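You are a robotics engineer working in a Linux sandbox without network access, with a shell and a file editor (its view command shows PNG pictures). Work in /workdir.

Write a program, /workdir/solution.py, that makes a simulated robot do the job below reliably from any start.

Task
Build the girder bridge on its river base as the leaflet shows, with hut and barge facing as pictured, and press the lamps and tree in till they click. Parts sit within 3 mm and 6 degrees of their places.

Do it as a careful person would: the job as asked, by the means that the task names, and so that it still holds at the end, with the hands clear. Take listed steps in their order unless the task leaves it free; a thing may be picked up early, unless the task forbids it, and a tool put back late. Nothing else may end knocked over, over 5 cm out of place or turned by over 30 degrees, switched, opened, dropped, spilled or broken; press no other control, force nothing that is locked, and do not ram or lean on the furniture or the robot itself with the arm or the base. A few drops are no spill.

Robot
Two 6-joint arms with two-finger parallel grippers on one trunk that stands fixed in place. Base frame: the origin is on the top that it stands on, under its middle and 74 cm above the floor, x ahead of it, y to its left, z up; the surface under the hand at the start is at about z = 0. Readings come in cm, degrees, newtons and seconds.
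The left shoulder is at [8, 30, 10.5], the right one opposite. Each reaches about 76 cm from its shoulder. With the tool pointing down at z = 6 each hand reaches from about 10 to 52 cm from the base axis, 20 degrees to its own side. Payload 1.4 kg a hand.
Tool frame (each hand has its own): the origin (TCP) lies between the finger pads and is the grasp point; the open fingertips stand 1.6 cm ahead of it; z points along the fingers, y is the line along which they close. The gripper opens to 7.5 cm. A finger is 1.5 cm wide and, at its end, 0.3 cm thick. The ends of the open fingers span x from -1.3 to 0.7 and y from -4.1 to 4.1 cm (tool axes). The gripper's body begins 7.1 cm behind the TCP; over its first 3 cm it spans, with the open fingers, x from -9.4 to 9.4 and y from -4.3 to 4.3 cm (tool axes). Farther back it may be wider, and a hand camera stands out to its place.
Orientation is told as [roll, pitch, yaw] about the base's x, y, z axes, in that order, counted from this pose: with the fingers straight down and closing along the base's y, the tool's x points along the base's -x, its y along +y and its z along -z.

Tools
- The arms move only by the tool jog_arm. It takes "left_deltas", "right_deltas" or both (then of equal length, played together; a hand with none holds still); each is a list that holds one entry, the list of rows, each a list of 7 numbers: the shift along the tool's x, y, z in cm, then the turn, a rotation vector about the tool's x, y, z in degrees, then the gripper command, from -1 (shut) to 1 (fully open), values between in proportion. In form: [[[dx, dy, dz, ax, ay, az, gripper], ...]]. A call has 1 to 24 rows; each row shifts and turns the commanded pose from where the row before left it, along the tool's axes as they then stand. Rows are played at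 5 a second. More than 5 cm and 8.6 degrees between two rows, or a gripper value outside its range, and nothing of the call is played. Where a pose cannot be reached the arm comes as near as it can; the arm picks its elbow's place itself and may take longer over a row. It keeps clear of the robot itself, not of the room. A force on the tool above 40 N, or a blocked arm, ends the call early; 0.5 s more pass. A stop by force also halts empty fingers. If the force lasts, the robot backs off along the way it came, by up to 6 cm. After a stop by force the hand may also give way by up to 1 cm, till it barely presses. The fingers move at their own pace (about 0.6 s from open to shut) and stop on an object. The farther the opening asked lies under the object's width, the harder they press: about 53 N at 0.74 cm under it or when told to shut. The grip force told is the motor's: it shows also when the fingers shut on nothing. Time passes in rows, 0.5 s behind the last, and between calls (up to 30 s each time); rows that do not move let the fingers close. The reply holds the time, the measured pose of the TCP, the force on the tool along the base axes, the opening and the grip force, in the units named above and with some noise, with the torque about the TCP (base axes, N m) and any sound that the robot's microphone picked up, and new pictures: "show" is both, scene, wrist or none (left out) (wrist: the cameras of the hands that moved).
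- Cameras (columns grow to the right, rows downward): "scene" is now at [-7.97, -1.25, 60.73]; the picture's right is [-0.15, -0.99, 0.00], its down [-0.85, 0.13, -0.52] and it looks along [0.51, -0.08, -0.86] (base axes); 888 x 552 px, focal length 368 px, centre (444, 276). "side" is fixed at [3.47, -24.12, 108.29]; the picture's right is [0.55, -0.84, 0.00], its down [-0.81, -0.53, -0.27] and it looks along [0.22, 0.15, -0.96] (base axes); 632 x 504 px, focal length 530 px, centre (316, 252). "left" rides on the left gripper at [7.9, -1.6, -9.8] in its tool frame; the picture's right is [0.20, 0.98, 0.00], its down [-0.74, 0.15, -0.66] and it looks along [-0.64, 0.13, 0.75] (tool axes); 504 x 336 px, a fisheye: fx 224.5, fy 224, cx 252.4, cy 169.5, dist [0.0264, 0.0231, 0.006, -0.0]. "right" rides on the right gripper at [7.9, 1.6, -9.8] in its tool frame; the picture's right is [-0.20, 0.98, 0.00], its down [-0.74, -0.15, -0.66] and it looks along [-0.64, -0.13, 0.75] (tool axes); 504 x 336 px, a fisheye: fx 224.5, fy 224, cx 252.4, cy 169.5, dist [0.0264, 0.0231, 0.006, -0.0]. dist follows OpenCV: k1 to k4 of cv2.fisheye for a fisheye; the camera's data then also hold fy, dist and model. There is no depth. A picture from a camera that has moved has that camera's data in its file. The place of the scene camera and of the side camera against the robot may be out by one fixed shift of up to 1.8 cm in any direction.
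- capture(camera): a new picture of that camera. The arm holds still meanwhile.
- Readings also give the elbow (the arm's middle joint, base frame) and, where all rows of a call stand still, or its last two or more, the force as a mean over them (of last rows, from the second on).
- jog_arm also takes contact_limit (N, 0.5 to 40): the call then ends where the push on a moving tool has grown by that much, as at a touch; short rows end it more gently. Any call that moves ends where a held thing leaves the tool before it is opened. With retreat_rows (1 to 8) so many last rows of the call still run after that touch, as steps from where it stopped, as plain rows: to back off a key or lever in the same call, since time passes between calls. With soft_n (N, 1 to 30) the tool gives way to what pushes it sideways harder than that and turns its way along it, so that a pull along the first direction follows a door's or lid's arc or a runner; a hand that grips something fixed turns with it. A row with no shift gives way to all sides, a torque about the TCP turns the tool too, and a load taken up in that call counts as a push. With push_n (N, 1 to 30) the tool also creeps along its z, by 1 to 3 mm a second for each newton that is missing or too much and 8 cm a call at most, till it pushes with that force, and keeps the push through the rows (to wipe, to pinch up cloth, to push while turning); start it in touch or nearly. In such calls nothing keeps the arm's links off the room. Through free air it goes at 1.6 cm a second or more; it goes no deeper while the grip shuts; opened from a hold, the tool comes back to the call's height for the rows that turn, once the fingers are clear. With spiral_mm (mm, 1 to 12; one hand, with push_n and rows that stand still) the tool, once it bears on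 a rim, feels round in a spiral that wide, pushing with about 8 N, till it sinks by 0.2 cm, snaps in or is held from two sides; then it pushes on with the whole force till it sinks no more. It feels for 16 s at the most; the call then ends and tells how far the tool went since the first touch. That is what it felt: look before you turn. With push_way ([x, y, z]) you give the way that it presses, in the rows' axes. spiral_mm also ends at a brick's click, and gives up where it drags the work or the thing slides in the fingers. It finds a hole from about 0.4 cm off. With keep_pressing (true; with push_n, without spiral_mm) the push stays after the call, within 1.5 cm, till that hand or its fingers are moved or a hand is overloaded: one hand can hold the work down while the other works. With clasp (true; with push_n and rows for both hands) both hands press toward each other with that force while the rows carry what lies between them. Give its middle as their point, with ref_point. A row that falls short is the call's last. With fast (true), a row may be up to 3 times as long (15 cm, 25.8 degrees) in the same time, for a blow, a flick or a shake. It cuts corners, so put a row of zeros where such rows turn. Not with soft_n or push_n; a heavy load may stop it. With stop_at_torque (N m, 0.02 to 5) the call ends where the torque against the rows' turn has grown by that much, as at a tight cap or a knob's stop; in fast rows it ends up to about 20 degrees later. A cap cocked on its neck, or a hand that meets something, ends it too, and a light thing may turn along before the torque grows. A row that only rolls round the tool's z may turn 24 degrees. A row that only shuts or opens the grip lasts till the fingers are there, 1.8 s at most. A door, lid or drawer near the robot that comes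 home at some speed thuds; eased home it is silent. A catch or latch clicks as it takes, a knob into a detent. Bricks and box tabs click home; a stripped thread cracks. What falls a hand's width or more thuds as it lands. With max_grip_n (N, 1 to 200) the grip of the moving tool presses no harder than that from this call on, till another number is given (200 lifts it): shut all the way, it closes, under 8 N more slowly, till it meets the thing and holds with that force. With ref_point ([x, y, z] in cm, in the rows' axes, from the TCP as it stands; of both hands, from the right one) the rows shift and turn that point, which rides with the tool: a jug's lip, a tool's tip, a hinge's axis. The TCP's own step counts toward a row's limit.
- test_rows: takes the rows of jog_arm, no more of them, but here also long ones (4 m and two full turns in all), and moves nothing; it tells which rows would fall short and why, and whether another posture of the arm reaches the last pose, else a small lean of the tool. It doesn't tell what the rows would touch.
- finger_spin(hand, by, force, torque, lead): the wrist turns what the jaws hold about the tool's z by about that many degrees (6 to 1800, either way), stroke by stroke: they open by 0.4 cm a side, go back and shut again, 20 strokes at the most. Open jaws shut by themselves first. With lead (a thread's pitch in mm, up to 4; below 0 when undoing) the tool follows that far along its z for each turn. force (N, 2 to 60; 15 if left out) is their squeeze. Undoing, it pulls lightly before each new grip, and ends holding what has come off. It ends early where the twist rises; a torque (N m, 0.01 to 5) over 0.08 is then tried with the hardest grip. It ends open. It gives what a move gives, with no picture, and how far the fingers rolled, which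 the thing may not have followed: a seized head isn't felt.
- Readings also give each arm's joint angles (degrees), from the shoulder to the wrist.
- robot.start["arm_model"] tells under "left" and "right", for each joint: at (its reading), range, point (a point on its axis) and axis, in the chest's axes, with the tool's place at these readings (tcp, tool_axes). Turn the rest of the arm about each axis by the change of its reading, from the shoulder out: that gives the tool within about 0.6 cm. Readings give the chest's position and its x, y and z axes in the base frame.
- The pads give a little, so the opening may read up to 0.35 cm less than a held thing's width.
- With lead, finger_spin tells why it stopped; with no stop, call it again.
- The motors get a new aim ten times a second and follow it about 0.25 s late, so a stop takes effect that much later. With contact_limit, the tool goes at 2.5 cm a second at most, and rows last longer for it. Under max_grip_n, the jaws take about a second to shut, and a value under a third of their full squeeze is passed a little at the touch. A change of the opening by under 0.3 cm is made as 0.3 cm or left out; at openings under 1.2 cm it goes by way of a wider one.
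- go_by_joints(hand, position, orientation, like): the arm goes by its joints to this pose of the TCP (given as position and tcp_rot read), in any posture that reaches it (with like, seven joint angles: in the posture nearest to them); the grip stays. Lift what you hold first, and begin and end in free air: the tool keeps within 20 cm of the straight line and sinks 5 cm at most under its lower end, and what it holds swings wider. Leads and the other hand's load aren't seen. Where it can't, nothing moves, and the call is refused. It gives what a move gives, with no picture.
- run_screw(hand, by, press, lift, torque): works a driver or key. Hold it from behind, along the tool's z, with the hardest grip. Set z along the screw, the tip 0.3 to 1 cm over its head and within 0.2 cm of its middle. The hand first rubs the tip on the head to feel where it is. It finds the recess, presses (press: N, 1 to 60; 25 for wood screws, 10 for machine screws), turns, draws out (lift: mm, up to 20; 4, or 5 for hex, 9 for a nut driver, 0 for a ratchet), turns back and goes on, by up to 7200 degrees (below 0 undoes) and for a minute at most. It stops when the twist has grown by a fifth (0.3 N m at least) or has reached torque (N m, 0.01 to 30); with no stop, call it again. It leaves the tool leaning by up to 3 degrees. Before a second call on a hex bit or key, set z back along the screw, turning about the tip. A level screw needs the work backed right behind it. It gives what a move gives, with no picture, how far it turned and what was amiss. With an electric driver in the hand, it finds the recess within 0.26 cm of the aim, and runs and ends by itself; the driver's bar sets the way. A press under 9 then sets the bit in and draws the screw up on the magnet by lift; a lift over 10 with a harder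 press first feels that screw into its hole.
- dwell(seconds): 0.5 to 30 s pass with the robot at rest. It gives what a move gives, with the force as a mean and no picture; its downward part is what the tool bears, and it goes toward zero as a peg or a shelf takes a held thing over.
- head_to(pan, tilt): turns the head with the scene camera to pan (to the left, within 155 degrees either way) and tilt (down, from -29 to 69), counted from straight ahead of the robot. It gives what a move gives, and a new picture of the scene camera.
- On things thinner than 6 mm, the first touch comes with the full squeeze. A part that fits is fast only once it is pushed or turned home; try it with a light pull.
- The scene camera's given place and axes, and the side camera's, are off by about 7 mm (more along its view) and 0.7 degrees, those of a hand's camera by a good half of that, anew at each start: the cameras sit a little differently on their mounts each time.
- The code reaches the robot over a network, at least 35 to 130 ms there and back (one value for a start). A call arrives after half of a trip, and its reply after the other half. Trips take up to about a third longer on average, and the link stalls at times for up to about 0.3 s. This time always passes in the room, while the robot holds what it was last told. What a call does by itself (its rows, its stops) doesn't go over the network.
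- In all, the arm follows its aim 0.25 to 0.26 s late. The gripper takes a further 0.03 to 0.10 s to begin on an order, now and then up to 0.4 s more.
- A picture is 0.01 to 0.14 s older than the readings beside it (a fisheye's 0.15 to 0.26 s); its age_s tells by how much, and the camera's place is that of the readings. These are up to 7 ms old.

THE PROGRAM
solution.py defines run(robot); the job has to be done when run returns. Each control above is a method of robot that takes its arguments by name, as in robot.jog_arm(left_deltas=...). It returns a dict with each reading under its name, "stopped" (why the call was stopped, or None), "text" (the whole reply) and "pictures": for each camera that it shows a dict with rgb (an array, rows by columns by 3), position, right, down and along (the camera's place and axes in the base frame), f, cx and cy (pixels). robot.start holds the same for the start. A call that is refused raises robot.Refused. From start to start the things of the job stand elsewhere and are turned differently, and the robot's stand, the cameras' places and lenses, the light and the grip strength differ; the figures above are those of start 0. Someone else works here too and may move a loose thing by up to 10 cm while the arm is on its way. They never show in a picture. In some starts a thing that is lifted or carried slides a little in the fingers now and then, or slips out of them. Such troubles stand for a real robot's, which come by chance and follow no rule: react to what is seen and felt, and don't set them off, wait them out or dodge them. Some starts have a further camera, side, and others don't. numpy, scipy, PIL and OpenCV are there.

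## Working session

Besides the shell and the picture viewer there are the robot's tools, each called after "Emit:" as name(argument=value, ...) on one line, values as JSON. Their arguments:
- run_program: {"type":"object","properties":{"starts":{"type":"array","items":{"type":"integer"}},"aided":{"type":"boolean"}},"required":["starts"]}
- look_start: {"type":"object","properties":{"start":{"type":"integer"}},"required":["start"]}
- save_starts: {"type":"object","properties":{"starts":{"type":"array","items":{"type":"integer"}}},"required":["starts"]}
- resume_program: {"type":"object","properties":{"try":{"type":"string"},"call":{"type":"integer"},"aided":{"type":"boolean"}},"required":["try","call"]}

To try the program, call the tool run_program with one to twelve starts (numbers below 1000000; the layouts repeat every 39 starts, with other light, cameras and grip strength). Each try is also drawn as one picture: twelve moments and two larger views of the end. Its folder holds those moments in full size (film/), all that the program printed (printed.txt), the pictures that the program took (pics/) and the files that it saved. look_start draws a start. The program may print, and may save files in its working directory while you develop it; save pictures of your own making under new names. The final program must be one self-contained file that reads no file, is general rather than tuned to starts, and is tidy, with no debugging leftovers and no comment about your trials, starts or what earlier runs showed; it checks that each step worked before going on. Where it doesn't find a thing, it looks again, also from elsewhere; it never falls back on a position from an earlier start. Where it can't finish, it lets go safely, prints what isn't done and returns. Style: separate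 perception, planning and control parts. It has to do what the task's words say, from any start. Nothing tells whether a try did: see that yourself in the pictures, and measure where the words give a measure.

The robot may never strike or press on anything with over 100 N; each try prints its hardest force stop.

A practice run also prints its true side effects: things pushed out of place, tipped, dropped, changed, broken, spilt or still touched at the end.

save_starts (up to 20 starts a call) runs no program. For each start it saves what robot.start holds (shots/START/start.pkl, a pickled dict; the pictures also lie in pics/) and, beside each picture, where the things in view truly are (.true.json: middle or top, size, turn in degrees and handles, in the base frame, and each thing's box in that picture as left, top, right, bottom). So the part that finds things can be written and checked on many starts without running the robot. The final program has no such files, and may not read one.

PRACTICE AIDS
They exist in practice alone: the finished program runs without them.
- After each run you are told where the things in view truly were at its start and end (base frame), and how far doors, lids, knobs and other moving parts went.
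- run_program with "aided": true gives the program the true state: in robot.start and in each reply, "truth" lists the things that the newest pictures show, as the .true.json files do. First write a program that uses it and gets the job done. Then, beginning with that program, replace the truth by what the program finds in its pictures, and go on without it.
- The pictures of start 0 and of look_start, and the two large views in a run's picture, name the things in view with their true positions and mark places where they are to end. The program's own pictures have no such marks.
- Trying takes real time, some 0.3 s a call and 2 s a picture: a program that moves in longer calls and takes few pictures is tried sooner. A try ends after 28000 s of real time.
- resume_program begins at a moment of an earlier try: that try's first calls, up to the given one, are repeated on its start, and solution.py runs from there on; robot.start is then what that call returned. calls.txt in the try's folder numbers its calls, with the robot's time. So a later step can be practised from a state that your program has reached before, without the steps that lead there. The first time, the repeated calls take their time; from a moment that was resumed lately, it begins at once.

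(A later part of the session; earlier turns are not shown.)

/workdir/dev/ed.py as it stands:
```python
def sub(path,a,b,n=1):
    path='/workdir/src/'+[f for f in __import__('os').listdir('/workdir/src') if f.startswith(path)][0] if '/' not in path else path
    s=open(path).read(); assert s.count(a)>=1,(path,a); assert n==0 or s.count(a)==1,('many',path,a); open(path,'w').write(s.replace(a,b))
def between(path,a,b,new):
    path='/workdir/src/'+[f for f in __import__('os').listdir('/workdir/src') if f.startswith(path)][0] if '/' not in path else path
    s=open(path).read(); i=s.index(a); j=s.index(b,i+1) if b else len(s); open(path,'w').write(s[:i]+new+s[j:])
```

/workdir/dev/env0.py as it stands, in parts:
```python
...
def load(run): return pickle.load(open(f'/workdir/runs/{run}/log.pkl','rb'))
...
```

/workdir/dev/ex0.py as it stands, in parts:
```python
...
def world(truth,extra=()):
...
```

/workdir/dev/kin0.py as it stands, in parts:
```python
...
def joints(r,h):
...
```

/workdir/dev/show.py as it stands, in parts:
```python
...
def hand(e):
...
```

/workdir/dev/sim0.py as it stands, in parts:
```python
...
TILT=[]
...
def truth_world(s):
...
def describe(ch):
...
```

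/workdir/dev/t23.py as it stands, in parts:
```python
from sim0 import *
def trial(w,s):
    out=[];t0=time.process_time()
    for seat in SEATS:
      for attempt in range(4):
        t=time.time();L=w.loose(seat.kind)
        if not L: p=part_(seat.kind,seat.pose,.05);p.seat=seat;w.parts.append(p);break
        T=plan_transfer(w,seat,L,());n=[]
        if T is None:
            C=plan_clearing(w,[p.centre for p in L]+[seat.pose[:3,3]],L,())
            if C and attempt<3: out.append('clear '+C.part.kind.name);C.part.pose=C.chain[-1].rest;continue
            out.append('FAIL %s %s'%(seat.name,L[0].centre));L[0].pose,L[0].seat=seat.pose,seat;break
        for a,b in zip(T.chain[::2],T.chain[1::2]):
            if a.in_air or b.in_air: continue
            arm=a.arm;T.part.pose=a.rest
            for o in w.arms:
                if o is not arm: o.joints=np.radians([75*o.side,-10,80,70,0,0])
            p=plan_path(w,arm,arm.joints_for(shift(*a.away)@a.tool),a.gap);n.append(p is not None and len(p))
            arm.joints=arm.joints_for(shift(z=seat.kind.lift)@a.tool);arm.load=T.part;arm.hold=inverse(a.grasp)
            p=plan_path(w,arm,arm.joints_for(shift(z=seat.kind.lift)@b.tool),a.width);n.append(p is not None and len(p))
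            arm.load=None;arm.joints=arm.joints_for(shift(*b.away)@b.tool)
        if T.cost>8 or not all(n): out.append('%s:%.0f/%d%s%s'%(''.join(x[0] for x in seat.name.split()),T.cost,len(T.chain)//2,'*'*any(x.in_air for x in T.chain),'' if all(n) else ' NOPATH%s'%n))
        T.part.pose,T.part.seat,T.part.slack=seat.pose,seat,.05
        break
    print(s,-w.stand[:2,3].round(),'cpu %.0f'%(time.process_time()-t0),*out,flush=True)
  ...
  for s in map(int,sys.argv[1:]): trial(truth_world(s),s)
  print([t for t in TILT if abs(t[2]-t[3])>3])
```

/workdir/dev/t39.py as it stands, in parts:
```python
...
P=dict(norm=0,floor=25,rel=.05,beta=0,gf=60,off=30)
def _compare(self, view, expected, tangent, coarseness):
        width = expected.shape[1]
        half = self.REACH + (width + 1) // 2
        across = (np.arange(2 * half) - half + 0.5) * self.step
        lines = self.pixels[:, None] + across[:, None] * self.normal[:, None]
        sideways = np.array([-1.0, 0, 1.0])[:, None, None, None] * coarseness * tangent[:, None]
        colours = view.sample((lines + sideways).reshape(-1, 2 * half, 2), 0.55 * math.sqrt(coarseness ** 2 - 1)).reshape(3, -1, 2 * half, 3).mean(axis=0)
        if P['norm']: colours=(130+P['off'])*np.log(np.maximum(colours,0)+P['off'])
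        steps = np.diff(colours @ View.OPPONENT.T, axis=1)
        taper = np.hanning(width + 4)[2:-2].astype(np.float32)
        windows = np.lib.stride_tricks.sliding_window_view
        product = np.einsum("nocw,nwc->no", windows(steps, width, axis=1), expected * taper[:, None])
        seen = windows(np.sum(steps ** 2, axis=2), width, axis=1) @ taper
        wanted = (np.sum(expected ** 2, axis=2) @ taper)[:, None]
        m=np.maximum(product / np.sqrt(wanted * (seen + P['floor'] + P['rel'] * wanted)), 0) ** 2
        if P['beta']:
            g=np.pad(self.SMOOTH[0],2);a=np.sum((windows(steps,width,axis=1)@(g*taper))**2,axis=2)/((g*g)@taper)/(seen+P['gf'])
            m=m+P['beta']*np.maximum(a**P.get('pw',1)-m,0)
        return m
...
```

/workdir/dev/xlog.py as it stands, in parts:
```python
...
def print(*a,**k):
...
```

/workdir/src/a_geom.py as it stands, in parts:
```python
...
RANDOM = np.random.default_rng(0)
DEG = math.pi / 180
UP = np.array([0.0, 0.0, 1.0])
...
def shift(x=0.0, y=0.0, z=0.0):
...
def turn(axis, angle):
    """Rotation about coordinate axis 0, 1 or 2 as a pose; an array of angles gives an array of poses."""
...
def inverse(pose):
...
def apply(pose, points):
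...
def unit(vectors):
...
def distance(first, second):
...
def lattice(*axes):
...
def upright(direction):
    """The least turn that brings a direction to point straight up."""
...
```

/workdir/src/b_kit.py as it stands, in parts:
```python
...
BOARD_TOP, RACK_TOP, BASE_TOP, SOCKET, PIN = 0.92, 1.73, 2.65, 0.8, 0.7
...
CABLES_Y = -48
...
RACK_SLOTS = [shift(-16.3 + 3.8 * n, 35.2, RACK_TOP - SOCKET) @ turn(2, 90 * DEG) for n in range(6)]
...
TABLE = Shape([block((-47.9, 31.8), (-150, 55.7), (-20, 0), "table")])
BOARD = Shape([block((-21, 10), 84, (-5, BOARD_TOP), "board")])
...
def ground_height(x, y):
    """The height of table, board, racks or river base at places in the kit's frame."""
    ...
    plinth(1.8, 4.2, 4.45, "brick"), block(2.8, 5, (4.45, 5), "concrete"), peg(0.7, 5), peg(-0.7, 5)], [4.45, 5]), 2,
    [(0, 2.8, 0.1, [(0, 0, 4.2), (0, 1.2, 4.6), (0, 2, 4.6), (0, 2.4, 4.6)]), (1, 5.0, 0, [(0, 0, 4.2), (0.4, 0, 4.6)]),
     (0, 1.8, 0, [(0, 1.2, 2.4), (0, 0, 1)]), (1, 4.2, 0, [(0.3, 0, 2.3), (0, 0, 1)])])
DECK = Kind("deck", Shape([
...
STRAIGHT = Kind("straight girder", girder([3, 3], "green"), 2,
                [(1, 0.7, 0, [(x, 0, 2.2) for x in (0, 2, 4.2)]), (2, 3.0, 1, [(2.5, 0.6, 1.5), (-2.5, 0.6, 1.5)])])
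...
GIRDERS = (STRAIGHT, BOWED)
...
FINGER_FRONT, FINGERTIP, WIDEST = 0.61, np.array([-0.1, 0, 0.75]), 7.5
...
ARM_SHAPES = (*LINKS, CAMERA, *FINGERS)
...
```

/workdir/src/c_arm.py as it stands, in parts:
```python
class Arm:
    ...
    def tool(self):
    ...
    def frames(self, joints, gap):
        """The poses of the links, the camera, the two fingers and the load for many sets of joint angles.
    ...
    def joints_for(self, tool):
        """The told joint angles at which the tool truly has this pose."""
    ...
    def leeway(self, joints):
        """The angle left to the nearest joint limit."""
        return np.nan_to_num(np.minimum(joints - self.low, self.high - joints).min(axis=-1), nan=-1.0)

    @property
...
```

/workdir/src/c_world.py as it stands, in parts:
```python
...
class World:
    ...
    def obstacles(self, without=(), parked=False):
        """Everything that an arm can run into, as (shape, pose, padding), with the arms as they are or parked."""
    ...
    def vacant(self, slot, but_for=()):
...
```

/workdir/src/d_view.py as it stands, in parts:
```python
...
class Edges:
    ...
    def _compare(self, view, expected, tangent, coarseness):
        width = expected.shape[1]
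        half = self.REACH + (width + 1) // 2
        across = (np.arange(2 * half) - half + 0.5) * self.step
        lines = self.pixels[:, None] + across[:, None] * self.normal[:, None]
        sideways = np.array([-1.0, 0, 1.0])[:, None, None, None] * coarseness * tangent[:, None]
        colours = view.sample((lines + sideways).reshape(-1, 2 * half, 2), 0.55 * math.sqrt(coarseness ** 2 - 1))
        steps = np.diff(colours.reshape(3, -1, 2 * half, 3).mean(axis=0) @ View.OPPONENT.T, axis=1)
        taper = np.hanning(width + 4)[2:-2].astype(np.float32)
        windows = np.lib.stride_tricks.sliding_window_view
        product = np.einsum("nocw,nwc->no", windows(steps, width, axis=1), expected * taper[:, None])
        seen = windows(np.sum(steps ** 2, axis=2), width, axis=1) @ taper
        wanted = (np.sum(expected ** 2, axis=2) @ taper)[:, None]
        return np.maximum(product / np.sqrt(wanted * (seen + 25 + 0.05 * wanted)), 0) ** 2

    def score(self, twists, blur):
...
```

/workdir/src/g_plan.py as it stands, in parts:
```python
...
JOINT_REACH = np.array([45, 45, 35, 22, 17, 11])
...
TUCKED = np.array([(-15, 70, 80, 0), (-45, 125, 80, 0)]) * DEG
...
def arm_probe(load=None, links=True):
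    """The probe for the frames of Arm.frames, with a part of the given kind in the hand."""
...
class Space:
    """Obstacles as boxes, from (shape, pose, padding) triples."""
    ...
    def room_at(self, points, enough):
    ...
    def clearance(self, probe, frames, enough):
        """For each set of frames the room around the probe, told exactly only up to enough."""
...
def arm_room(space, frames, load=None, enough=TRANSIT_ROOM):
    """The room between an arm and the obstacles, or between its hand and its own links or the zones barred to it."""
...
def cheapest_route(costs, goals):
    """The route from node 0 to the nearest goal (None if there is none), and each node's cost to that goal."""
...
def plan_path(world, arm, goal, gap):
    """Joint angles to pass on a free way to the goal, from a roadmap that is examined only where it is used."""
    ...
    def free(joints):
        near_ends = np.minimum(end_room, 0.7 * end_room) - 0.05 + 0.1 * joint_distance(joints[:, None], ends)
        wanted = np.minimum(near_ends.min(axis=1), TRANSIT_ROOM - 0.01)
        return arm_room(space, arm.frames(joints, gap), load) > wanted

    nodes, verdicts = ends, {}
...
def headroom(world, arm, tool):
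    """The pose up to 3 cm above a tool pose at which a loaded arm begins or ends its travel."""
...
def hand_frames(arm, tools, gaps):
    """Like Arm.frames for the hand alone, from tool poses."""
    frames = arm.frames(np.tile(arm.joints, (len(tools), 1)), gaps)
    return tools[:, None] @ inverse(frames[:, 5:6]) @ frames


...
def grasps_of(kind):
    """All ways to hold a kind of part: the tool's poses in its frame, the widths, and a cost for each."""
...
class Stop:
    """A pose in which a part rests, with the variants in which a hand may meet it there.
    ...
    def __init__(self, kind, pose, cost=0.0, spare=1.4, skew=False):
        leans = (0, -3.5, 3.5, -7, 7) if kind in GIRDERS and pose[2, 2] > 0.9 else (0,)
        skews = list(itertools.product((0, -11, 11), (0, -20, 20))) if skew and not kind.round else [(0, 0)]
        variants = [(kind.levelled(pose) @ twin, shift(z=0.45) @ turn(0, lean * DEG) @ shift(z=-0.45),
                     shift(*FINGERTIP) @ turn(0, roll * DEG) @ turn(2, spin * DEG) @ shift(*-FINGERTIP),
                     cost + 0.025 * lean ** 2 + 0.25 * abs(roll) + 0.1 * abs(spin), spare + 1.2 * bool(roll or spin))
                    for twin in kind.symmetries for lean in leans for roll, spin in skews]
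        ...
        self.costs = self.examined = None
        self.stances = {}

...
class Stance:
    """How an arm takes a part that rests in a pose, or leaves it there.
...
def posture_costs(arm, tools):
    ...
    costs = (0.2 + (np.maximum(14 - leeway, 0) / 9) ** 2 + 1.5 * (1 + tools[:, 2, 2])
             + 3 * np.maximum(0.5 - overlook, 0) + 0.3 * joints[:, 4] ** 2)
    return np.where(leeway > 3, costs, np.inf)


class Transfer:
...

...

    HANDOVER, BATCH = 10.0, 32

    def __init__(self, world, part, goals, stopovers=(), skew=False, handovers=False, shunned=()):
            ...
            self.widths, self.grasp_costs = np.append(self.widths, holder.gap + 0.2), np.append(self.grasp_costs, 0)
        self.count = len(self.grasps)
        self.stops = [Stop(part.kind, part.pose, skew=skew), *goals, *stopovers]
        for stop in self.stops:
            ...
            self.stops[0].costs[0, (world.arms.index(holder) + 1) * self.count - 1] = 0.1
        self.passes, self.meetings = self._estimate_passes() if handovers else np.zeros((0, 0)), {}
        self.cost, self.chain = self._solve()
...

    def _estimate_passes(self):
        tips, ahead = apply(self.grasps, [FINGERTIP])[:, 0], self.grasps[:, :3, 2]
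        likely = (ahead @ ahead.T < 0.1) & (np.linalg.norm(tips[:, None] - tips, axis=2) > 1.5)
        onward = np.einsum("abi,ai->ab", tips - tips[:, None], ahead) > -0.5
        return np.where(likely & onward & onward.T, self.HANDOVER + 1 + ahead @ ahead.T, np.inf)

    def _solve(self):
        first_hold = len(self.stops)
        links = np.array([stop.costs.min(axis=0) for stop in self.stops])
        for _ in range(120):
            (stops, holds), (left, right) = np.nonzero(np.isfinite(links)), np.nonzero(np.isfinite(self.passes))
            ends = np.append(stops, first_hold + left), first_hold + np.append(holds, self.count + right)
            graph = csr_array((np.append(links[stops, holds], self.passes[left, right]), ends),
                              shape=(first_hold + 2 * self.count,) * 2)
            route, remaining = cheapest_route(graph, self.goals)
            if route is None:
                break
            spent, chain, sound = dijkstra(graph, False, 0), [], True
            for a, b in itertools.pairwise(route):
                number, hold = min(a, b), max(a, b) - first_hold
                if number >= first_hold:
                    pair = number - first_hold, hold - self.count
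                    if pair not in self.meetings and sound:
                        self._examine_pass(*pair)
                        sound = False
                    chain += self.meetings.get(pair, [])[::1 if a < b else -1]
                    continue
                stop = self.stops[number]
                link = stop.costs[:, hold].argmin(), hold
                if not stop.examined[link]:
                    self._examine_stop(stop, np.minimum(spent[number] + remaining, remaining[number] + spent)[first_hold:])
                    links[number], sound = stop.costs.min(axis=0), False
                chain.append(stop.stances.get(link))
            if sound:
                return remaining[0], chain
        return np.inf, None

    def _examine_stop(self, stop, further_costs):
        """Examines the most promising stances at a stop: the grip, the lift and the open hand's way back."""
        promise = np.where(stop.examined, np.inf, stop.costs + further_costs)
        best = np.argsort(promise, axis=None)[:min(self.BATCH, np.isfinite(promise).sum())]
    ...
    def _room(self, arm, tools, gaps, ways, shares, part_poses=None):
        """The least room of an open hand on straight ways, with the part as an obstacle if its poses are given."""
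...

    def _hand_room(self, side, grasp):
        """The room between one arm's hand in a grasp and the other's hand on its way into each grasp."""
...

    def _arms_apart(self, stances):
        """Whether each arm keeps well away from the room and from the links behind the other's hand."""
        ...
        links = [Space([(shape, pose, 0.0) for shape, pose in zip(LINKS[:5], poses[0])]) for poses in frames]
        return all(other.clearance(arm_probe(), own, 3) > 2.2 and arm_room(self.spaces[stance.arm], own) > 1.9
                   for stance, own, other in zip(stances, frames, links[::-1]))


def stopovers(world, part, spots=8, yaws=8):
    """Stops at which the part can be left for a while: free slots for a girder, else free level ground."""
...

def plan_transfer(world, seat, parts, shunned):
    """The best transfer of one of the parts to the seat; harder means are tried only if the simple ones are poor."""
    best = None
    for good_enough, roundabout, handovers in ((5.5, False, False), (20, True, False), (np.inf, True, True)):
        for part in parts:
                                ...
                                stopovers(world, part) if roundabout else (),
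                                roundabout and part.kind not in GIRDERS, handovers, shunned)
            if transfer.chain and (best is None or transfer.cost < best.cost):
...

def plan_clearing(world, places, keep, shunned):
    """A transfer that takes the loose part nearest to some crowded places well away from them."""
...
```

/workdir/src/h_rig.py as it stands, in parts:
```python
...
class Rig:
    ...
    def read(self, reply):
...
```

```bash
cd /workdir/dev && cat > e1.py <<'E'
from ed import *
sub('d_','''        return np.maximum(product / np.sqrt(wanted * (seen + 25 + 0.05 * wanted)), 0) ** 2
''','''        as_painted = np.maximum(product / np.sqrt(wanted * (seen + 25 + 0.05 * wanted)), 0) ** 2
        bump = np.pad(self.SMOOTH[0], 2)
        any_step = np.sum((windows(steps, width, axis=1) @ (bump * taper)) ** 2, axis=2) / (bump ** 2 @ taper)
        return as_painted + 0.6 * np.maximum(any_step / (seen + 25) - as_painted, 0)
''')
sub('d_','''    def _compare(self, view, expected, tangent, coarseness):
''','''    def _compare(self, view, expected, tangent, coarseness):
        """The match at each offset. A step between other colours, as shadows make them, counts for less."""
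''')
sub('c_arm','''        """The angle left to the nearest joint limit."""
        return np.nan_to_num(np.minimum(joints - self.low, self.high - joints).min(axis=-1), nan=-1.0)
''','''        """The angle left to the nearest joint limit, or to where the wrist comes over the first joint's axis."""
        slants = np.cumsum(joints[..., 1:4], axis=-1) - (0, self.KINK, 0)
        off_axis = (np.sin(slants) @ (self.UPPER, self.FORE, self.WRIST) - 3) / self.FORE
        to_limit = np.minimum(joints - self.low, self.high - joints).min(axis=-1)
        return np.nan_to_num(np.minimum(to_limit, off_axis), nan=-1.0)
''')
sub('g_','''        return arm_room(space, arm.frames(joints, gap), load) > wanted
''','''        in_range = arm.leeway(joints) > min(arm.leeway(ends).min() - DEG, 0)
        return in_range & (arm_room(space, arm.frames(joints, gap), load) > wanted)
''')
E
python e1.py; cat > t44.py <<'E'
from sim0 import *
w=truth_world(21);k=STRAIGHT;G,W,C=grasps_of(k);print(len(G))
G=np.concatenate([s@G[W<1] for s in k.symmetries]);tips=apply(G,[FINGERTIP])[:,0];ah=G[:,:3,2];cam=np.sign(np.cross(G[:,:3,2],G[:,:3,0])[:,1])
tilt=np.degrees(np.arctan2(-ah[:,0],-ah[:,2]))  # hand leans toward +x
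camx=-cam
print(camx[0],G[0])
L,R=w.arms;RS=np.random.default_rng(1)
angles = RS.uniform(-math.pi, math.pi, (3, 6000))
poses = turn(2, angles[0]) @ turn(1, np.arccos(angles[1] / math.pi)) @ turn(2, angles[2])
poses[:, :3, 3] = apply(w.stand, RS.uniform((14, -20, 16), (46, 20, 40), (6000, 3)))
sel=np.flatnonzero(abs(tilt)<61)
lee=[{i:a.leeway(a.joints_for(poses@G[i]))/DEG for i in sel} for a in w.arms]
res={}
for i in sel:
    if tips[i,0]<1: continue
    F=hand_frames(L,G[[i,i]],[.7,2.3]);hand=Space([(s,p,0.) for P in F for s,p in zip(ARM_SHAPES[5:],P[5:])])
    room=np.min([hand.clearance(arm_probe(None,False),hand_frames(R,G[sel]@shift(z=-b),2.3),2.) for b in(0,2.5,5)],axis=0)
    for j,r in zip(sel,room):
        if r>.8:
            m=np.minimum(lee[0][i],lee[1][j]);n=m.argmax();dn=np.where(m>10,-(poses@G[i])[:,2,2]-(poses@G[j])[:,2,2],-9).max()/2
            res.setdefault((tips[i,0].round(1),camx[i],tips[j,0].round(1),camx[j]),[]).append((round(abs(tilt[i])+abs(tilt[j])+.1*abs(tilt[i]+tilt[j])),round(tilt[i]),round(tilt[j]),r.round(1),m[n].round(),(m>10).sum(),round(dn,2)))
for key in sorted(res):
    print(key,sorted(res[key])[:2])
E
python t44.py
```

```text
302
-1.0 [[1.   0.   0.   0.1 ]
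 [0.   1.   0.   0.  ]
 [0.   0.   1.   1.45]
 [0.   0.   0.   1.  ]]
(2.0, -1.0, -4.2, -1.0) [(71, 30, -40, 1.3, 33.0, 46, 0.81), (71, 40, -30, 1.9, 42.0, 39, 0.8)]
(2.0, -1.0, -4.2, 1.0) [(71, 30, -40, 1.7, 25.0, 19, 0.38), (71, 40, -30, 1.7, 25.0, 19, 0.39)]
(2.0, -1.0, -2.0, -1.0) [(80, 40, -40, 1.6, 37.0, 43, 0.74), (82, 30, -50, 1.1, 40.0, 53, 0.75)]
(2.0, -1.0, -2.0, 1.0) [(80, 40, -40, 1.9, 28.0, 23, 0.36), (82, 30, -50, 2.0, 26.0, 24, 0.35)]
(2.0, 1.0, -4.2, -1.0) [(91, 40, -50, 0.9, 43.0, 68, 0.7), (93, 30, -60, 1.5, 46.0, 77, 0.69)]
(2.0, 1.0, -4.2, 1.0) [(55, 0, -50, 0.9, 40.0, 39, 0.77), (66, 0, -60, 0.9, 40.0, 50, 0.74)]
(2.0, 1.0, -2.0, -1.0) [(111, 50, -60, 1.8, 41.0, 77, 0.57), (111, 60, -50, 1.9, 41.0, 65, 0.56)]
(2.0, 1.0, -2.0, 1.0) [(80, 40, -40, 1.4, 41.0, 46, 0.68), (82, 30, -50, 1.4, 41.0, 41, 0.67)]
(4.2, -1.0, -4.2, -1.0) [(60, 30, -30, 1.7, 42.0, 43, 0.75), (62, 20, -40, 0.9, 32.0, 50, 0.85)]
(4.2, -1.0, -4.2, 1.0) [(55, -10, -40, 0.9, 25.0, 12, 0.47), (60, 30, -30, 1.2, 24.0, 18, 0.41)]
(4.2, -1.0, -2.0, -1.0) [(71, 30, -40, 1.3, 37.0, 48, 0.75), (71, 40, -30, 1.9, 43.0, 41, 0.77)]
(4.2, -1.0, -2.0, 1.0) [(71, 30, -40, 1.7, 24.0, 22, 0.38), (71, 40, -30, 1.7, 25.0, 18, 0.39)]
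(4.2, -1.0, 0.0, -1.0) [(80, 40, -40, 1.7, 40.0, 43, 0.72), (82, 30, -50, 1.2, 37.0, 55, 0.75)]
(4.2, -1.0, 0.0, 1.0) [(80, 40, -40, 2.0, 28.0, 21, 0.36), (82, 30, -50, 2.0, 24.0, 27, 0.35)]
(4.2, 1.0, -4.2, -1.0) [(75, 10, -60, 0.8, 47.0, 74, 0.79), (80, 40, -40, 1.0, 39.0, 61, 0.76)]
(4.2, 1.0, -4.2, 1.0) [(33, 0, -30, 0.9, 39.0, 36, 0.77), (44, 0, -40, 1.2, 40.0, 37, 0.78)]
(4.2, 1.0, -2.0, -1.0) [(91, 40, -50, 0.9, 41.0, 68, 0.7), (93, 30, -60, 1.5, 42.0, 74, 0.68)]
(4.2, 1.0, -2.0, 1.0) [(55, 0, -50, 0.9, 42.0, 44, 0.77), (66, 0, -60, 0.9, 42.0, 51, 0.74)]
(4.2, 1.0, 0.0, -1.0) [(102, 40, -60, 0.9, 42.0, 76, 0.63), (111, 50, -60, 1.9, 42.0, 73, 0.57)]
(4.2, 1.0, 0.0, 1.0) [(80, 40, -40, 1.5, 37.0, 40, 0.63), (82, 30, -50, 1.6, 42.0, 45, 0.67)]
```

```bash
cd /workdir/dev && cat > e2.py <<'E'
from ed import *
sub('b_','''    [(0, 2.8, 0.1, [(0, 0, 4.2), (0, 1.2, 4.6), (0, 2, 4.6), (0, 2.4, 4.6)]), (1, 5.0, 0, [(0, 0, 4.2), (0.4, 0, 4.6)]),
''','''    [(0, 2.8, 0.6, [(0, y, 4.62) for y in (0, 1.2, 2, 2.4)]), (1, 5.0, 1, [(0, 0, 4.65), (0.4, 0, 4.65)]),
''')
sub('g_','leans = (0, -3.5, 3.5, -7, 7) if','leans = (0, -3.5, 3.5) if')
sub('g_','cost + 0.025 * lean ** 2 + 0.25 * abs(roll) + 0.1 * abs(spin)','cost + 0.2 * abs(lean) + 0.3 * abs(roll) + 0.2 * abs(spin)')
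sub('g_','+ 3 * np.maximum(0.5 - overlook, 0)','+ 5 * np.maximum(0.45 - overlook, 0)')
sub('g_','HANDOVER, BATCH = 10.0, 32','HANDOVER, BATCH = 7.0, 32')
sub('g_','''        self.count = len(self.grasps)
''','''        self.count, self.twins = len(self.grasps), part.kind.symmetries[::6 if part.kind.round else 1]
''')
sub('g_','if handovers else np.zeros((0, 0)), {}','if handovers else np.zeros((0, 0, 1)), {}')
between('g_','    def _estimate_passes','    def _examine_stop','''    def _estimate_passes(self):
        """A cost for each grasp of the left hand with each grasp of the right hand on each twin of the part."""
        tips, palms = np.moveaxis(apply(self.twins @ self.grasps[:, None], [FINGERTIP, (0, 0, -9)]), 2, 0)
        apart = distance(palms[:, None, :1], palms)
        likely = ((apart > 16) & (distance(tips[:, None, :1], tips) > 1.5)
                  & (distance(palms[:, None, :1], tips) > 9.2) & (distance(tips[:, None, :1], palms) > 9.2))
        return np.where(likely, self.HANDOVER + 0.1 * np.abs(apart - 20), np.inf)

    def _solve(self):
        first_hold = len(self.stops)
        links = np.array([stop.costs.min(axis=0) for stop in self.stops])
        for _ in range(120):
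            passes = self.passes.min(axis=2)
            (stops, holds), (left, right) = np.nonzero(np.isfinite(links)), np.nonzero(np.isfinite(passes))
            ends = np.append(stops, first_hold + left), first_hold + np.append(holds, self.count + right)
            graph = csr_array((np.append(links[stops, holds], passes[left, right]), ends),
                              shape=(first_hold + 2 * self.count,) * 2)
            route, remaining = cheapest_route(graph, self.goals)
            if route is None:
                break
            spent, chain, sound, untried = dijkstra(graph, False, 0), [], True, []
            for a, b in itertools.pairwise(route):
                number, hold = min(a, b), max(a, b) - first_hold
                if number >= first_hold:
                    pair = number - first_hold, hold - self.count
                    link = *pair, self.passes[pair].argmin()
                    untried += [link] * (link not in self.meetings)
                    chain += self.meetings.get(link, [])[::1 if a < b else -1]
                    continue
                stop = self.stops[number]
                link = stop.costs[:, hold].argmin(), hold
                if not stop.examined[link]:
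                    further_costs = np.minimum(spent[number] + remaining, remaining[number] + spent)
                    self._examine_stop(stop, further_costs[first_hold:])
                    links[number], sound = stop.costs.min(axis=0), False
                chain.append(stop.stances.get(link))
            if sound and not untried:
                return remaining[0], chain
            if sound:
                self._examine_pass(*untried[0])
        return np.inf, None

''')
between('g_','    def _hand_room','    def _arms_apart','''    def _crowding_costs(self, side, grasp, twins, costs):
        """Raises the costs of passes from one hand's grasp by how near the other hand comes on its way in or out."""
        others, turns = np.nonzero(np.isfinite(costs))
        gaps = np.minimum(self.widths + self.PASSING_SPARE, WIDEST)
        frames = hand_frames(self.world.arms[side], self.grasps[[grasp] * 2], [gaps[grasp], self.widths[grasp]])
        hand = Space([(shape, pose, 0.0) for poses in frames for shape, pose in zip(ARM_SHAPES[5:], poses[5:])])
        for back in (0, 2.5, 5) if len(others) else ():
            tools = twins[turns] @ self.grasps[others] @ shift(z=-back)
            frames = hand_frames(self.world.arms[1 - side], tools, gaps[others])
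            room = hand.clearance(arm_probe(None, False), frames, 1.5)
            crowding = np.where(room > 0.45, self.HANDOVER + 3 * (1.5 - room), np.inf)
            costs[others, turns] = np.maximum(costs[others, turns], crowding)

    def _examine_pass(self, left, right, twin):
        """Looks for a pose in the air in which both arms can hold the part, best with their cameras looking down."""
        self._crowding_costs(0, left, self.twins, self.passes[left])
        self._crowding_costs(1, right, inverse(self.twins), self.passes[:, right])
        estimate, self.passes[left, right, twin] = self.passes[left, right, twin], np.inf
        if not np.isfinite(estimate):
            return
        grasps = np.array([self.grasps[left], self.twins[twin] @ self.grasps[right]])
        left_palm, right_palm = apply(grasps, [(0, 0, -9)])[:, 0]
        yaw, roll, spin = RANDOM.uniform((-50, -135, 0), (50, -45, 360), (2000, 3)).T * DEG
        poses = turn(2, yaw) @ turn(0, roll) @ turn(2, spin) @ upright(unit(left_palm - right_palm))
        poses[:, :3, 3] = RANDOM.uniform((16, -16, 12), (42, 16, 36), (len(poses), 3))
        merit = -0.02 * (poses[:, 0, 3] + poses[:, 2, 3]) - 0.4 * (poses[:, 2, :3] @ grasps[:, :3, 2].sum(axis=0))
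        poses = self.world.stand @ poses
        holds = list(zip(self.world.arms, grasps, self.widths[[left, right]]))
        leeway = np.min([arm.leeway(arm.joints_for(poses @ grasp)) for arm, grasp, _ in holds], axis=0)
        merit = np.where(leeway > 8 * DEG, merit + np.minimum(leeway / (22 * DEG), 1), -np.inf)
        for number in np.argsort(-merit)[:min(30, np.isfinite(merit).sum())]:
            pose = poses[number]
            stances = [Stance(arm, pose, pose @ grasp, grasp, width, min(width + self.PASSING_SPARE, WIDEST),
                              -5.5 * (pose @ grasp)[:3, 2], True) for arm, grasp, width in holds]
            if self._arms_apart(stances) and all(
                    self._room(s.arm, s.tool[None], [s.gap], s.away[None], (0, 0.3, 0.6, 1), pose[None]) > 0.3
                    for s in stances):
                self.passes[left, right, twin] = estimate + max(0, 1 - leeway[number] / (18 * DEG))
                self.meetings[left, right, twin] = stances
                return

''')
sub('g_','HANDOVER, BATCH = 7.0, 32','HANDOVER, PASSING_SPARE, BATCH = 7.0, 2.0, 32')
sub('g_','''> 2.2 and arm_room(self.spaces[stance.arm], own) > 1.9
''','''> 2.2
                   and arm_room(self.spaces[stance.arm], own, self.part.kind) > 1.9
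''')
sub('g_','''    frames = arm.frames(np.tile(arm.joints, (len(tools), 1)), gaps)
    return tools[:, None] @ inverse(frames[:, 5:6]) @ frames
''','''    shut, opened = arm.frames(np.array([arm.joints] * 2), [0, 1])
    return (tools @ inverse(shut[5]))[:, None] @ (shut + np.reshape(gaps, (-1, 1, 1, 1)) * (opened - shut))
''')
E
python e2.py; grep -n "stance.grasp\|\.grasp\b" ../src/*.py | cut -c1-150
```

```text
../src/g_plan.py:245:        self.arm, self.rest, self.tool, self.reach, self.grasp = arm, rest, tool, inverse(rest) @ tool, grasp
../src/j_hand.py:28:        arm.load, arm.hold, part.clarity = part, inverse(stance.grasp @ twist(kept)), 0.55
../src/j_hand.py:60:        wanted = stance.tool @ inverse(stance.grasp)
../src/j_hand.py:63:            slid = stance.grasp @ arm.hold
../src/j_hand.py:64:            tip = apply(stance.grasp, FINGERTIP)
```

```bash
cd /workdir/dev && cat > e3.py <<'E'
from ed import *
sub('g_','''        grasps = np.array([self.grasps[left], self.twins[twin] @ self.grasps[right]])
''','''        twins, grasps, widths = self.twins[[0, twin]], self.grasps[[left, right]], self.widths[[left, right]]
        tools = twins @ grasps
''')
sub('g_','apply(grasps, [(0, 0, -9)])[:, 0]','apply(tools, [(0, 0, -9)])[:, 0]')
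sub('g_','@ grasps[:, :3, 2].sum(axis=0))','@ tools[:, :3, 2].sum(axis=0))')
sub('g_','''        holds = list(zip(self.world.arms, grasps, self.widths[[left, right]]))
        leeway = np.min([arm.leeway(arm.joints_for(poses @ grasp)) for arm, grasp, _ in holds], axis=0)
''','''        leeway = np.min([arm.leeway(arm.joints_for(poses @ tool)) for arm, tool in zip(self.world.arms, tools)], axis=0)
''')
sub('g_','''            pose = poses[number]
            stances = [Stance(arm, pose, pose @ grasp, grasp, width, min(width + self.PASSING_SPARE, WIDEST),
                              -5.5 * (pose @ grasp)[:3, 2], True) for arm, grasp, width in holds]
''','''            holds = zip(self.world.arms, poses[number] @ twins, poses[number] @ tools, grasps, widths)
            stances = [Stance(arm, pose, tool, grasp, width, min(width + self.PASSING_SPARE, WIDEST),
                              -5.5 * tool[:3, 2], True) for arm, pose, tool, grasp, width in holds]
''')
sub('g_','(0, 0.3, 0.6, 1), pose[None]) > 0.3','(0, 0.3, 0.6, 1), s.rest[None]) > 0.3')
between('g_','def stopovers','def plan_transfer','''def free_places(world, part, count):
    """Places on level ground with room for a part, the best first."""
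    radius = part.kind.shape.radius
    places = lattice(np.arange(-44, 8, 2.5), np.arange(-46, 52, 2.5))
    heights = np.array([ground_height(*(places + corner).T) for corner in lattice(*[(-radius, radius)] * 2)])
    places = np.column_stack([places, heights[0]])[(np.ptp(heights, axis=0) == 0) & (heights[0] <= BOARD_TOP)]
    places = places[np.all((places[:, :2] > np.array([TABLE.low[0], CABLES_Y]) + radius)
                           & (places[:, :2] < TABLE.high[:2] - radius - 2), axis=1)]
    room = Space(world.obstacles([*world.arms, part, TABLE, BOARD])).room_at(places + UP, radius + 6)
    reaches = np.array([distance(places[:, :2], (arm.stand @ arm.foot)[:2, 3]) for arm in world.arms])
    merit = room - 0.1 * reaches.max(axis=0) - 0.1 * np.abs(reaches - 40).min(axis=0)
    merit[(room < radius + 1) | (apply(inverse(world.stand), places)[:, 0] < 11)] = -np.inf
    for _ in range(count):
        if np.isfinite(merit.max()):
            place = places[merit.argmax()]
            merit[distance(places, place) < 9] = -np.inf
            yield place


def stopovers(world, part, spots=8):
    """Stops at which the part can be left for a while: free slots for a girder, else free level ground."""
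    if part.kind in GIRDERS:
        return [Stop(part.kind, slot, 4.0, 1.1) for slot in RACK_SLOTS if world.vacant(slot, [part])]
    return [Stop(part.kind, shift(*place) @ yaw @ rest, 2.5) for place in free_places(world, part, spots)
            for yaw in turn(2, RANDOM.uniform(0, 1) + np.arange(8) * 45 * DEG) for rest in part.kind.steady_rests]


''')
sub('g_','((5.5, False, False), (20, True, False), (np.inf, True, True)):','((6, False, False), (0 if girder else 17, True, False), (0, True, True)):')
sub('g_','''    best = None
    for good_enough''','''    best, girder = None, seat.kind in GIRDERS
    for good_enough''')
sub('g_','roundabout and part.kind not in GIRDERS, handovers','roundabout and not girder, handovers')
sub('g_','def plan_clearing','''def plan_release(world, arm):
    """Two tool poses, one above the other, between which a load may be lowered however it lies in the fingers."""
    space, top = Space(world.obstacles([arm, arm.load], parked=True)), 2 * arm.load.kind.shape.radius + 2
    for place, yaw in itertools.product(free_places(world, arm.load, 12), (0, 40, -40, 80, -80)):
        tools = np.array([shift(*place + rise * UP) for rise in (top, 2.2)]) @ turn(2, yaw * DEG) @ turn(1, math.pi)
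        joints = arm.joints_for(tools)
        if arm.leeway(joints).min() > 4 * DEG and arm_room(space, arm.frames(joints, WIDEST)).min() > 0.5:
            return tools
    return None


def plan_clearing''')
E
python e3.py
python - <<'E'
s=open('t23.py').read()
s=s.replace("arm.joints=arm.joints_for(shift(z=seat.kind.lift)@a.tool);arm.load=T.part;arm.hold=inverse(a.grasp)","arm.load=T.part;arm.gap=a.width;arm.hold=inverse(a.grasp);arm.joints=arm.joints_for(headroom(w,arm,shift(z=seat.kind.lift)@a.tool))")
s=s.replace("plan_path(w,arm,arm.joints_for(shift(z=seat.kind.lift)@b.tool),a.width)","plan_path(w,arm,arm.joints_for(headroom(w,arm,shift(z=seat.kind.lift)@b.tool)),a.width)")
s=s.replace("if T.cost>8 or not all(n): out.append(","if V and T.cost>5: print('   ',seat.name,'%.1f'%T.cost,describe(T.chain),'%.1fs'%(time.time()-t))\n        if T.cost>8 or not all(n): out.append(")
s=s.replace("def trial","import os;V=os.environ.get('V')\ndef trial").replace("  print([t for t in TILT if abs(t[2]-t[3])>3])\n","")
open('t23.py','w').write(s)
E
V=1 python t23.py 0 14 & V=1 python t23.py 2 19 > /tmp/o; wait; cat /tmp/o
```

```text
    right pier 10.5 l(t41 w2.8) l(t40 w2.8) 1.4s
    rear left straight girder 5.3 l(t20 w0.7) l(t20 w0.7) 0.9s
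    front left straight girder 5.4 l(t10 w0.7) l(t11 w0.7) 0.9s
    rear right straight girder 13.7 l(t40 w0.7) l*(t81 w0.7) r*(t81 w0.7) r(t30 w0.7) 1.7s
    front right straight girder 13.8 l(t40 w0.7) l*(t85 w0.7) r*(t85 w0.7) r(t30 w0.7) 1.1s
    rear middle bowed girder 6.2 l(t40 w0.7) l(t40 w0.7) 1.5s
    right lamp 5.0 r(t30 w1.4) r(t30 w1.4) 0.8s
0 [42. -5.] cpu 14 rp:10/1 rrsg:14/2* frsg:14/2*
    right pier 11.5 r(t30 w5.0) r(t30 w5.0) r(t10 w2.8) r(t10 w2.8) 1.8s
    rear left straight girder 13.7 l(t40 w0.7) l*(t89 w0.7) r*(t85 w0.7) r(t30 w0.7) 4.3s
    front left straight girder 13.8 l(t40 w0.7) l*(t100 w0.7) r*(t92 w0.7) r(t30 w0.7) 3.5s
    rear right straight girder 21.3 r(t30 w0.7) r*(t93 w0.7) l*(t87 w0.7) l*(t67 w0.7) r*(t104 w0.7) r(t4 w0.7) 4.1s
    front right straight girder 14.1 l(t40 w0.7) l*(t74 w0.7) r*(t77 w0.7) r(t30 w0.7) 1.0s
    front middle bowed girder 10.6 l(t0 w0.7) l(t0 w0.7) r(t30 w0.7) r(t30 w0.7) 1.4s
14 [ 42. -15.] cpu 24 rp:12/2 rlsg:14/2* flsg:14/2* rrsg:21/3* frsg:14/2* fmbg:11/2
    rear left straight girder 19.0 l(t10 w0.7) l*(t78 w0.7) r*(t99 w0.7) r*(t63 w0.7) l*(t101 w0.7) l(t20 w0.7) 5.1s
    front left straight girder 5.3 l(t10 w0.7) l(t11 w0.7) 0.5s
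    rear right straight girder 16.1 l(t20 w0.7) l(t20 w0.7) l(t0 w0.7) l(t4 w0.7) 2.4s
    front right straight girder 18.1 l(t30 w0.7) l(t30 w0.7) l(t0 w0.7) l(t4 w0.7) 1.2s
    rear middle bowed girder 16.3 l(t10 w0.7) l*(t86 w0.7) r*(t95 w0.7) r*(t62 w0.7) l*(t88 w0.7) l(t11 w0.7) 2.5s
2 [42. 35.] cpu 17 rlsg:19/3* rrsg:16/2 frsg:18/2 rmbg:16/3*
    rear left straight girder 7.1 l(t0 w0.7) l(t4 w0.7) 4.7s
    front left straight girder 6.0 l(t10 w0.7) l(t11 w0.7) 0.5s
    rear right straight girder 15.6 l(t20 w0.7) l(t20 w0.7) l(t0 w0.7) l(t0 w0.7) 2.0s
    front right straight girder 18.7 l(t30 w0.7) l(t30 w0.7) l(t10 w0.7) l(t11 w0.7) 1.7s
    hut 11.9 l(t40 w2.7) l(t40 w2.7) l(t30 w3.7) l(t30 w3.7) 1.3s
19 [37. 40.] cpu 15 rrsg:16/2 frsg:19/2 h:12/2
```

```bash
cd /workdir/dev && grep "PLAN.*girder" ../runs/010_start13/log.txt ../runs/010_start0/log.txt | sed 's/.*\] //' | tr '\n' ';'; cat > e4.py <<'E'
from ed import *
sub('g_','leans = (0, -3.5, 3.5) if','leans = (0, -3.5, 3.5, -6.5, 6.5) if')
sub('g_','cost + 0.2 * abs(lean) +','cost + 0.035 * lean ** 2 +')
sub('g_','RANDOM.uniform((-50, -135, 0), (50, -45, 360), (2000, 3))','RANDOM.uniform((-110, -135, 0), (110, -45, 360), (4000, 3))')
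sub('g_','''        merit = -0.02 * (poses[:, 0, 3] + poses[:, 2, 3]) - 0.4 * (poses[:, 2, :3] @ tools[:, :3, 2].sum(axis=0))
''','''        gazes = [(tool @ arm.mount)[:3, 2] for arm, tool in zip(self.world.arms, tools)]
        merit = -0.02 * (poses[:, 0, 3] + poses[:, 2, 3]) - 0.6 * (poses[:, 2, :3] @ sum(gazes))
''')
E
python e4.py; V=1 python t23.py 0 14 & V=1 python t23.py 2 21 > /tmp/o; wait; cat /tmp/o
```

```text
t5 4.6 l(t5 w0.7) l(t4 w0.7) t=680;t3 3.8 l(t3 w0.7) l(t4 w0.7) t=718;t1 5.8 l(t21 w0.7) l(t20 w0.7) t=762;t2 5.6 l(t9 w0.7) l(t12 w0.7) t=806;t1 0.8 l(t21 w0.7) l(t20 w0.7) t=844;t2 0.9 l(t12 w0.7) l(t10 w0.7) t=879;t2 4.7 l(t20 w0.7) l(t20 w0.7) t=2094;t2 5.1 l(t20 w0.7) l(t20 w0.7) t=2166;t1 4.5 l(t1 w0.7) l(t7 w0.7) t=2203;    right pier 10.5 l(t41 w2.8) l(t40 w2.8) 1.4s
    rear left straight girder 5.1 l(t20 w0.7) l(t20 w0.7) 1.2s
    front left straight girder 5.1 l(t10 w0.7) l(t11 w0.7) 0.9s
    rear right straight girder 13.7 l(t40 w0.7) l*(t88 w0.7) r*(t84 w0.7) r(t30 w0.7) 2.6s
    front right straight girder 13.8 l(t40 w0.7) l*(t75 w0.7) r*(t77 w0.7) r(t30 w0.7) 1.2s
    rear middle bowed girder 5.9 l(t40 w0.7) l(t40 w0.7) 0.4s
    right lamp 5.0 r(t30 w1.4) r(t30 w1.4) 0.6s
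0 [42. -5.] cpu 14 rp:10/1 rrsg:14/2* frsg:14/2* fmbg:2/1 NOPATH[3, False]
    right pier 11.5 r(t30 w5.0) r(t30 w5.0) r(t10 w2.8) r(t10 w2.8) 1.8s
    rear left straight girder 13.5 l(t40 w0.7) l*(t78 w0.7) r*(t95 w0.7) r(t30 w0.7) 6.6s
    front left straight girder 6.7 l(t20 w0.7) l(t21 w0.7) 2.7s
    rear right straight girder 21.2 r(t30 w0.7) r*(t95 w0.7) l*(t88 w0.7) l*(t90 w0.7) r*(t90 w0.7) r(t4 w0.7) 5.9s
    front right straight girder 13.7 l(t40 w0.7) l*(t87 w0.7) r*(t85 w0.7) r(t30 w0.7) 1.4s
    front middle bowed girder 6.6 r(t40 w0.7) r(t40 w0.7) 0.7s
14 [ 42. -15.] cpu 25 rp:12/2 rlsg:14/2* rrsg:21/3* frsg:14/2*
    rear left straight girder 18.9 l(t10 w0.7) l*(t80 w0.7) r*(t95 w0.7) r*(t66 w0.7) l*(t84 w0.7) l(t30 w0.7) 5.9s
    rear right straight girder 15.8 l(t20 w0.7) l(t20 w0.7) l(t4 w0.7) l(t4 w0.7) 3.1s
    front right straight girder 17.6 l(t30 w0.7) l(t30 w0.7) l(t4 w0.7) l(t4 w0.7) 1.4s
2 [42. 35.] cpu 17 rlsg:19/3* rrsg:16/2 frsg:18/2
    right abutment 13.5 r(t0 w5.6) r(t0 w5.6) r(t30 w5.6) r(t60 w5.6) r(t0 w5.6) r(t0 w5.6) 3.3s
    rear left straight girder 6.5 l(t30 w0.7) l(t30 w0.7) 3.1s
    front left straight girder 6.3 l(t10 w0.7) l(t12 w0.7) 2.4s
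    rear right straight girder 13.9 l(t40 w0.7) l*(t77 w0.7) r*(t76 w0.7) r(t30 w0.7) 2.4s
    front right straight girder 14.0 l(t40 w0.7) l*(t69 w0.7) r*(t65 w0.7) r(t30 w0.7) 1.9s
21 [ 42. -10.] cpu 19 ra:14/3 NOPATH[3, 3, 3, False, False, 3] rrsg:14/2* frsg:14/2*
```

```bash
cd /workdir/dev && cat > e5.py <<'E'
from ed import *
between('g_','        near = arm.links(ends','def headroom','''        fresh = waypoints(arm, ends, attempt)
        nodes = np.vstack([nodes, fresh[free(fresh)]])
    return None


def waypoints(arm, ends, boldness, count=16):
    """Random joint angles for a roadmap: above its two ends, around them, and drawn in between them."""
    which = np.arange(count) % 2
    above = arm.links(ends[which])[:, 5]
    above[:, :3, 3] += RANDOM.uniform(3, 14, (count, 1)) * (UP + RANDOM.normal(0, 0.2 + 0.1 * boldness, (count, 3)))
    around = ends[which] + RANDOM.normal(0, 1 + 0.7 * boldness, (count, 6)) / JOINT_REACH
    around[:, 1:5] += RANDOM.uniform(0, 0.3, (count, 1)) * (TUCKED[0] - around[:, 1:5])
    between = ends[0] + RANDOM.uniform(0, 1, (count, 1)) * (ends[1] - ends[0])
    between[:, 1:5] += RANDOM.uniform(0.2, 1, (count, 1)) * (TUCKED[which] - between[:, 1:5])
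    joints = np.vstack([arm.joints_for(above), around, between + RANDOM.normal(0, 0.05 + 0.05 * boldness, (count, 6))])
    return np.clip(joints[np.isfinite(joints).all(axis=1)], arm.low + 3 * DEG, arm.high - 3 * DEG)


''')
E
python e5.py; cat > par.sh <<'E'
#!/bin/bash
# par.sh script args... : runs each arg separately, two at a time
s=$1; shift; printf '%s\n' "$@" | xargs -P2 -n1 python $s
E
chmod +x par.sh; time ./par.sh t23.py $(seq 0 38) 2>&1 | sort -n | cut -c1-200
```

```text
0 [42. -5.] cpu 14 rp:10/1 rrsg:14/2* frsg:14/2*
1 [42.  5.] cpu 16 rrsg:15/2*
2 [42. 35.] cpu 17 rlsg:19/3* rrsg:16/2 frsg:18/2
3 [37. 30.] cpu 12
4 [ 42. -10.] cpu 17 rp:9/2 rrsg:14/2* frsg:14/2*
5 [42. 25.] cpu 13 rp:12/2
6 [42. -0.] cpu 23 rrsg:14/2* frsg:14/2* rmbg:4/1 NOPATH[3, False] h:22/3 rl:3/1 NOPATH[3, False]
7 [42.  5.] cpu 18 rp:9/2 rrsg:15/2* h:4/1 NOPATH[4, False]
8 [42. 15.] cpu 11 rf:9/1 rd:8/1
9 [ 42. -10.] cpu 19 rp:14/2 rrsg:14/2* frsg:14/2*
10 [42.  5.] cpu 24 la:13/2 ra:14/2 NOPATH[3, False, 4, 2] lp:5/1 NOPATH[3, False] rrsg:16/2*
11 [42.  5.] cpu 24 rrsg:16/2* h:12/2 NOPATH[4, False, 3, 3]
12 [42.  5.] cpu 15 rrsg:16/2*
13 [42. 15.] cpu 12
14 [ 42. -15.] cpu 28 rp:12/2 rlsg:14/2* rrsg:21/3* frsg:14/2*
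15 [42.  5.] cpu 20 ra:10/2 rrsg:16/2* h:16/3
16 [42. 25.] cpu 23 rp:14/2 h:11/2 NOPATH[3, False, 3, 3]
17 [37. 30.] cpu 17 rf:5/1 NOPATH[False, False]
18 [ 42. -15.] cpu 28 rp:13/2 rlsg:14/2* rrsg:21/3* frsg:14/2*
19 [37. 40.] cpu 25 rrsg:16/2 frsg:18/2 h:12/2 NOPATH[3, 3, 3, False]
20 [42. -5.] cpu 18 la:5/1 NOPATH[3, False] rrsg:14/2* frsg:14/2*
21 [ 42. -10.] cpu 19 ra:14/3 rrsg:14/2* frsg:14/2*
22 [42. 25.] cpu 17 rf:8/2 rp:9/1
23 [42. 25.] cpu 22 h:16/2 NOPATH[3, False, 3, 3]
24 [42. -0.] cpu 22 rd:11/2 rrsg:14/2* frsg:14/2* rmbg:4/1 NOPATH[3, False]
25 [42. -5.] cpu 16 rrsg:14/2* frsg:14/2* fmbg:2/1 NOPATH[3, False]
26 [42. 25.] cpu 25 rf:11/1 NOPATH[False, False] h:14/2 NOPATH[4, False, 3, 3]
27 [42. 25.] cpu 13 ra:8/2
28 [42. 25.] cpu 12
29 [42. 25.] cpu 12
30 [42. 25.] cpu 17 ra:13/2 lp:9/2 rrsg:10/1 rmbg:2/1 NOPATH[3, False]
31 [ 42. -10.] cpu 15 rrsg:14/2* frsg:14/2*
32 [42. -0.] cpu 14 rrsg:14/2* frsg:14/2* rmbg:4/1 NOPATH[3, False]
33 [42. 25.] cpu 16 la:8/2
34 [42. -5.] cpu 22 rrsg:14/2* frsg:14/2* h:21/3
35 [ 42. -15.] cpu 29 rp:10/2 rd:11/1 NOPATH[False, 4] rlsg:14/2* rrsg:21/3* frsg:14/2*
36 [ 42. -15.] cpu 28 rlsg:14/2* rrsg:21/3* frsg:14/2*
37 [42. -5.] cpu 16 ra:2/1 NOPATH[False, 3] rp:10/1 rrsg:14/2* frsg:14/2*
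38 [42. -5.] cpu 18 rrsg:14/2* frsg:14/2* fmbg:2/1 NOPATH[3, False]
real	6m29.467s
user	12m27.643s
sys	0m7.294s
```

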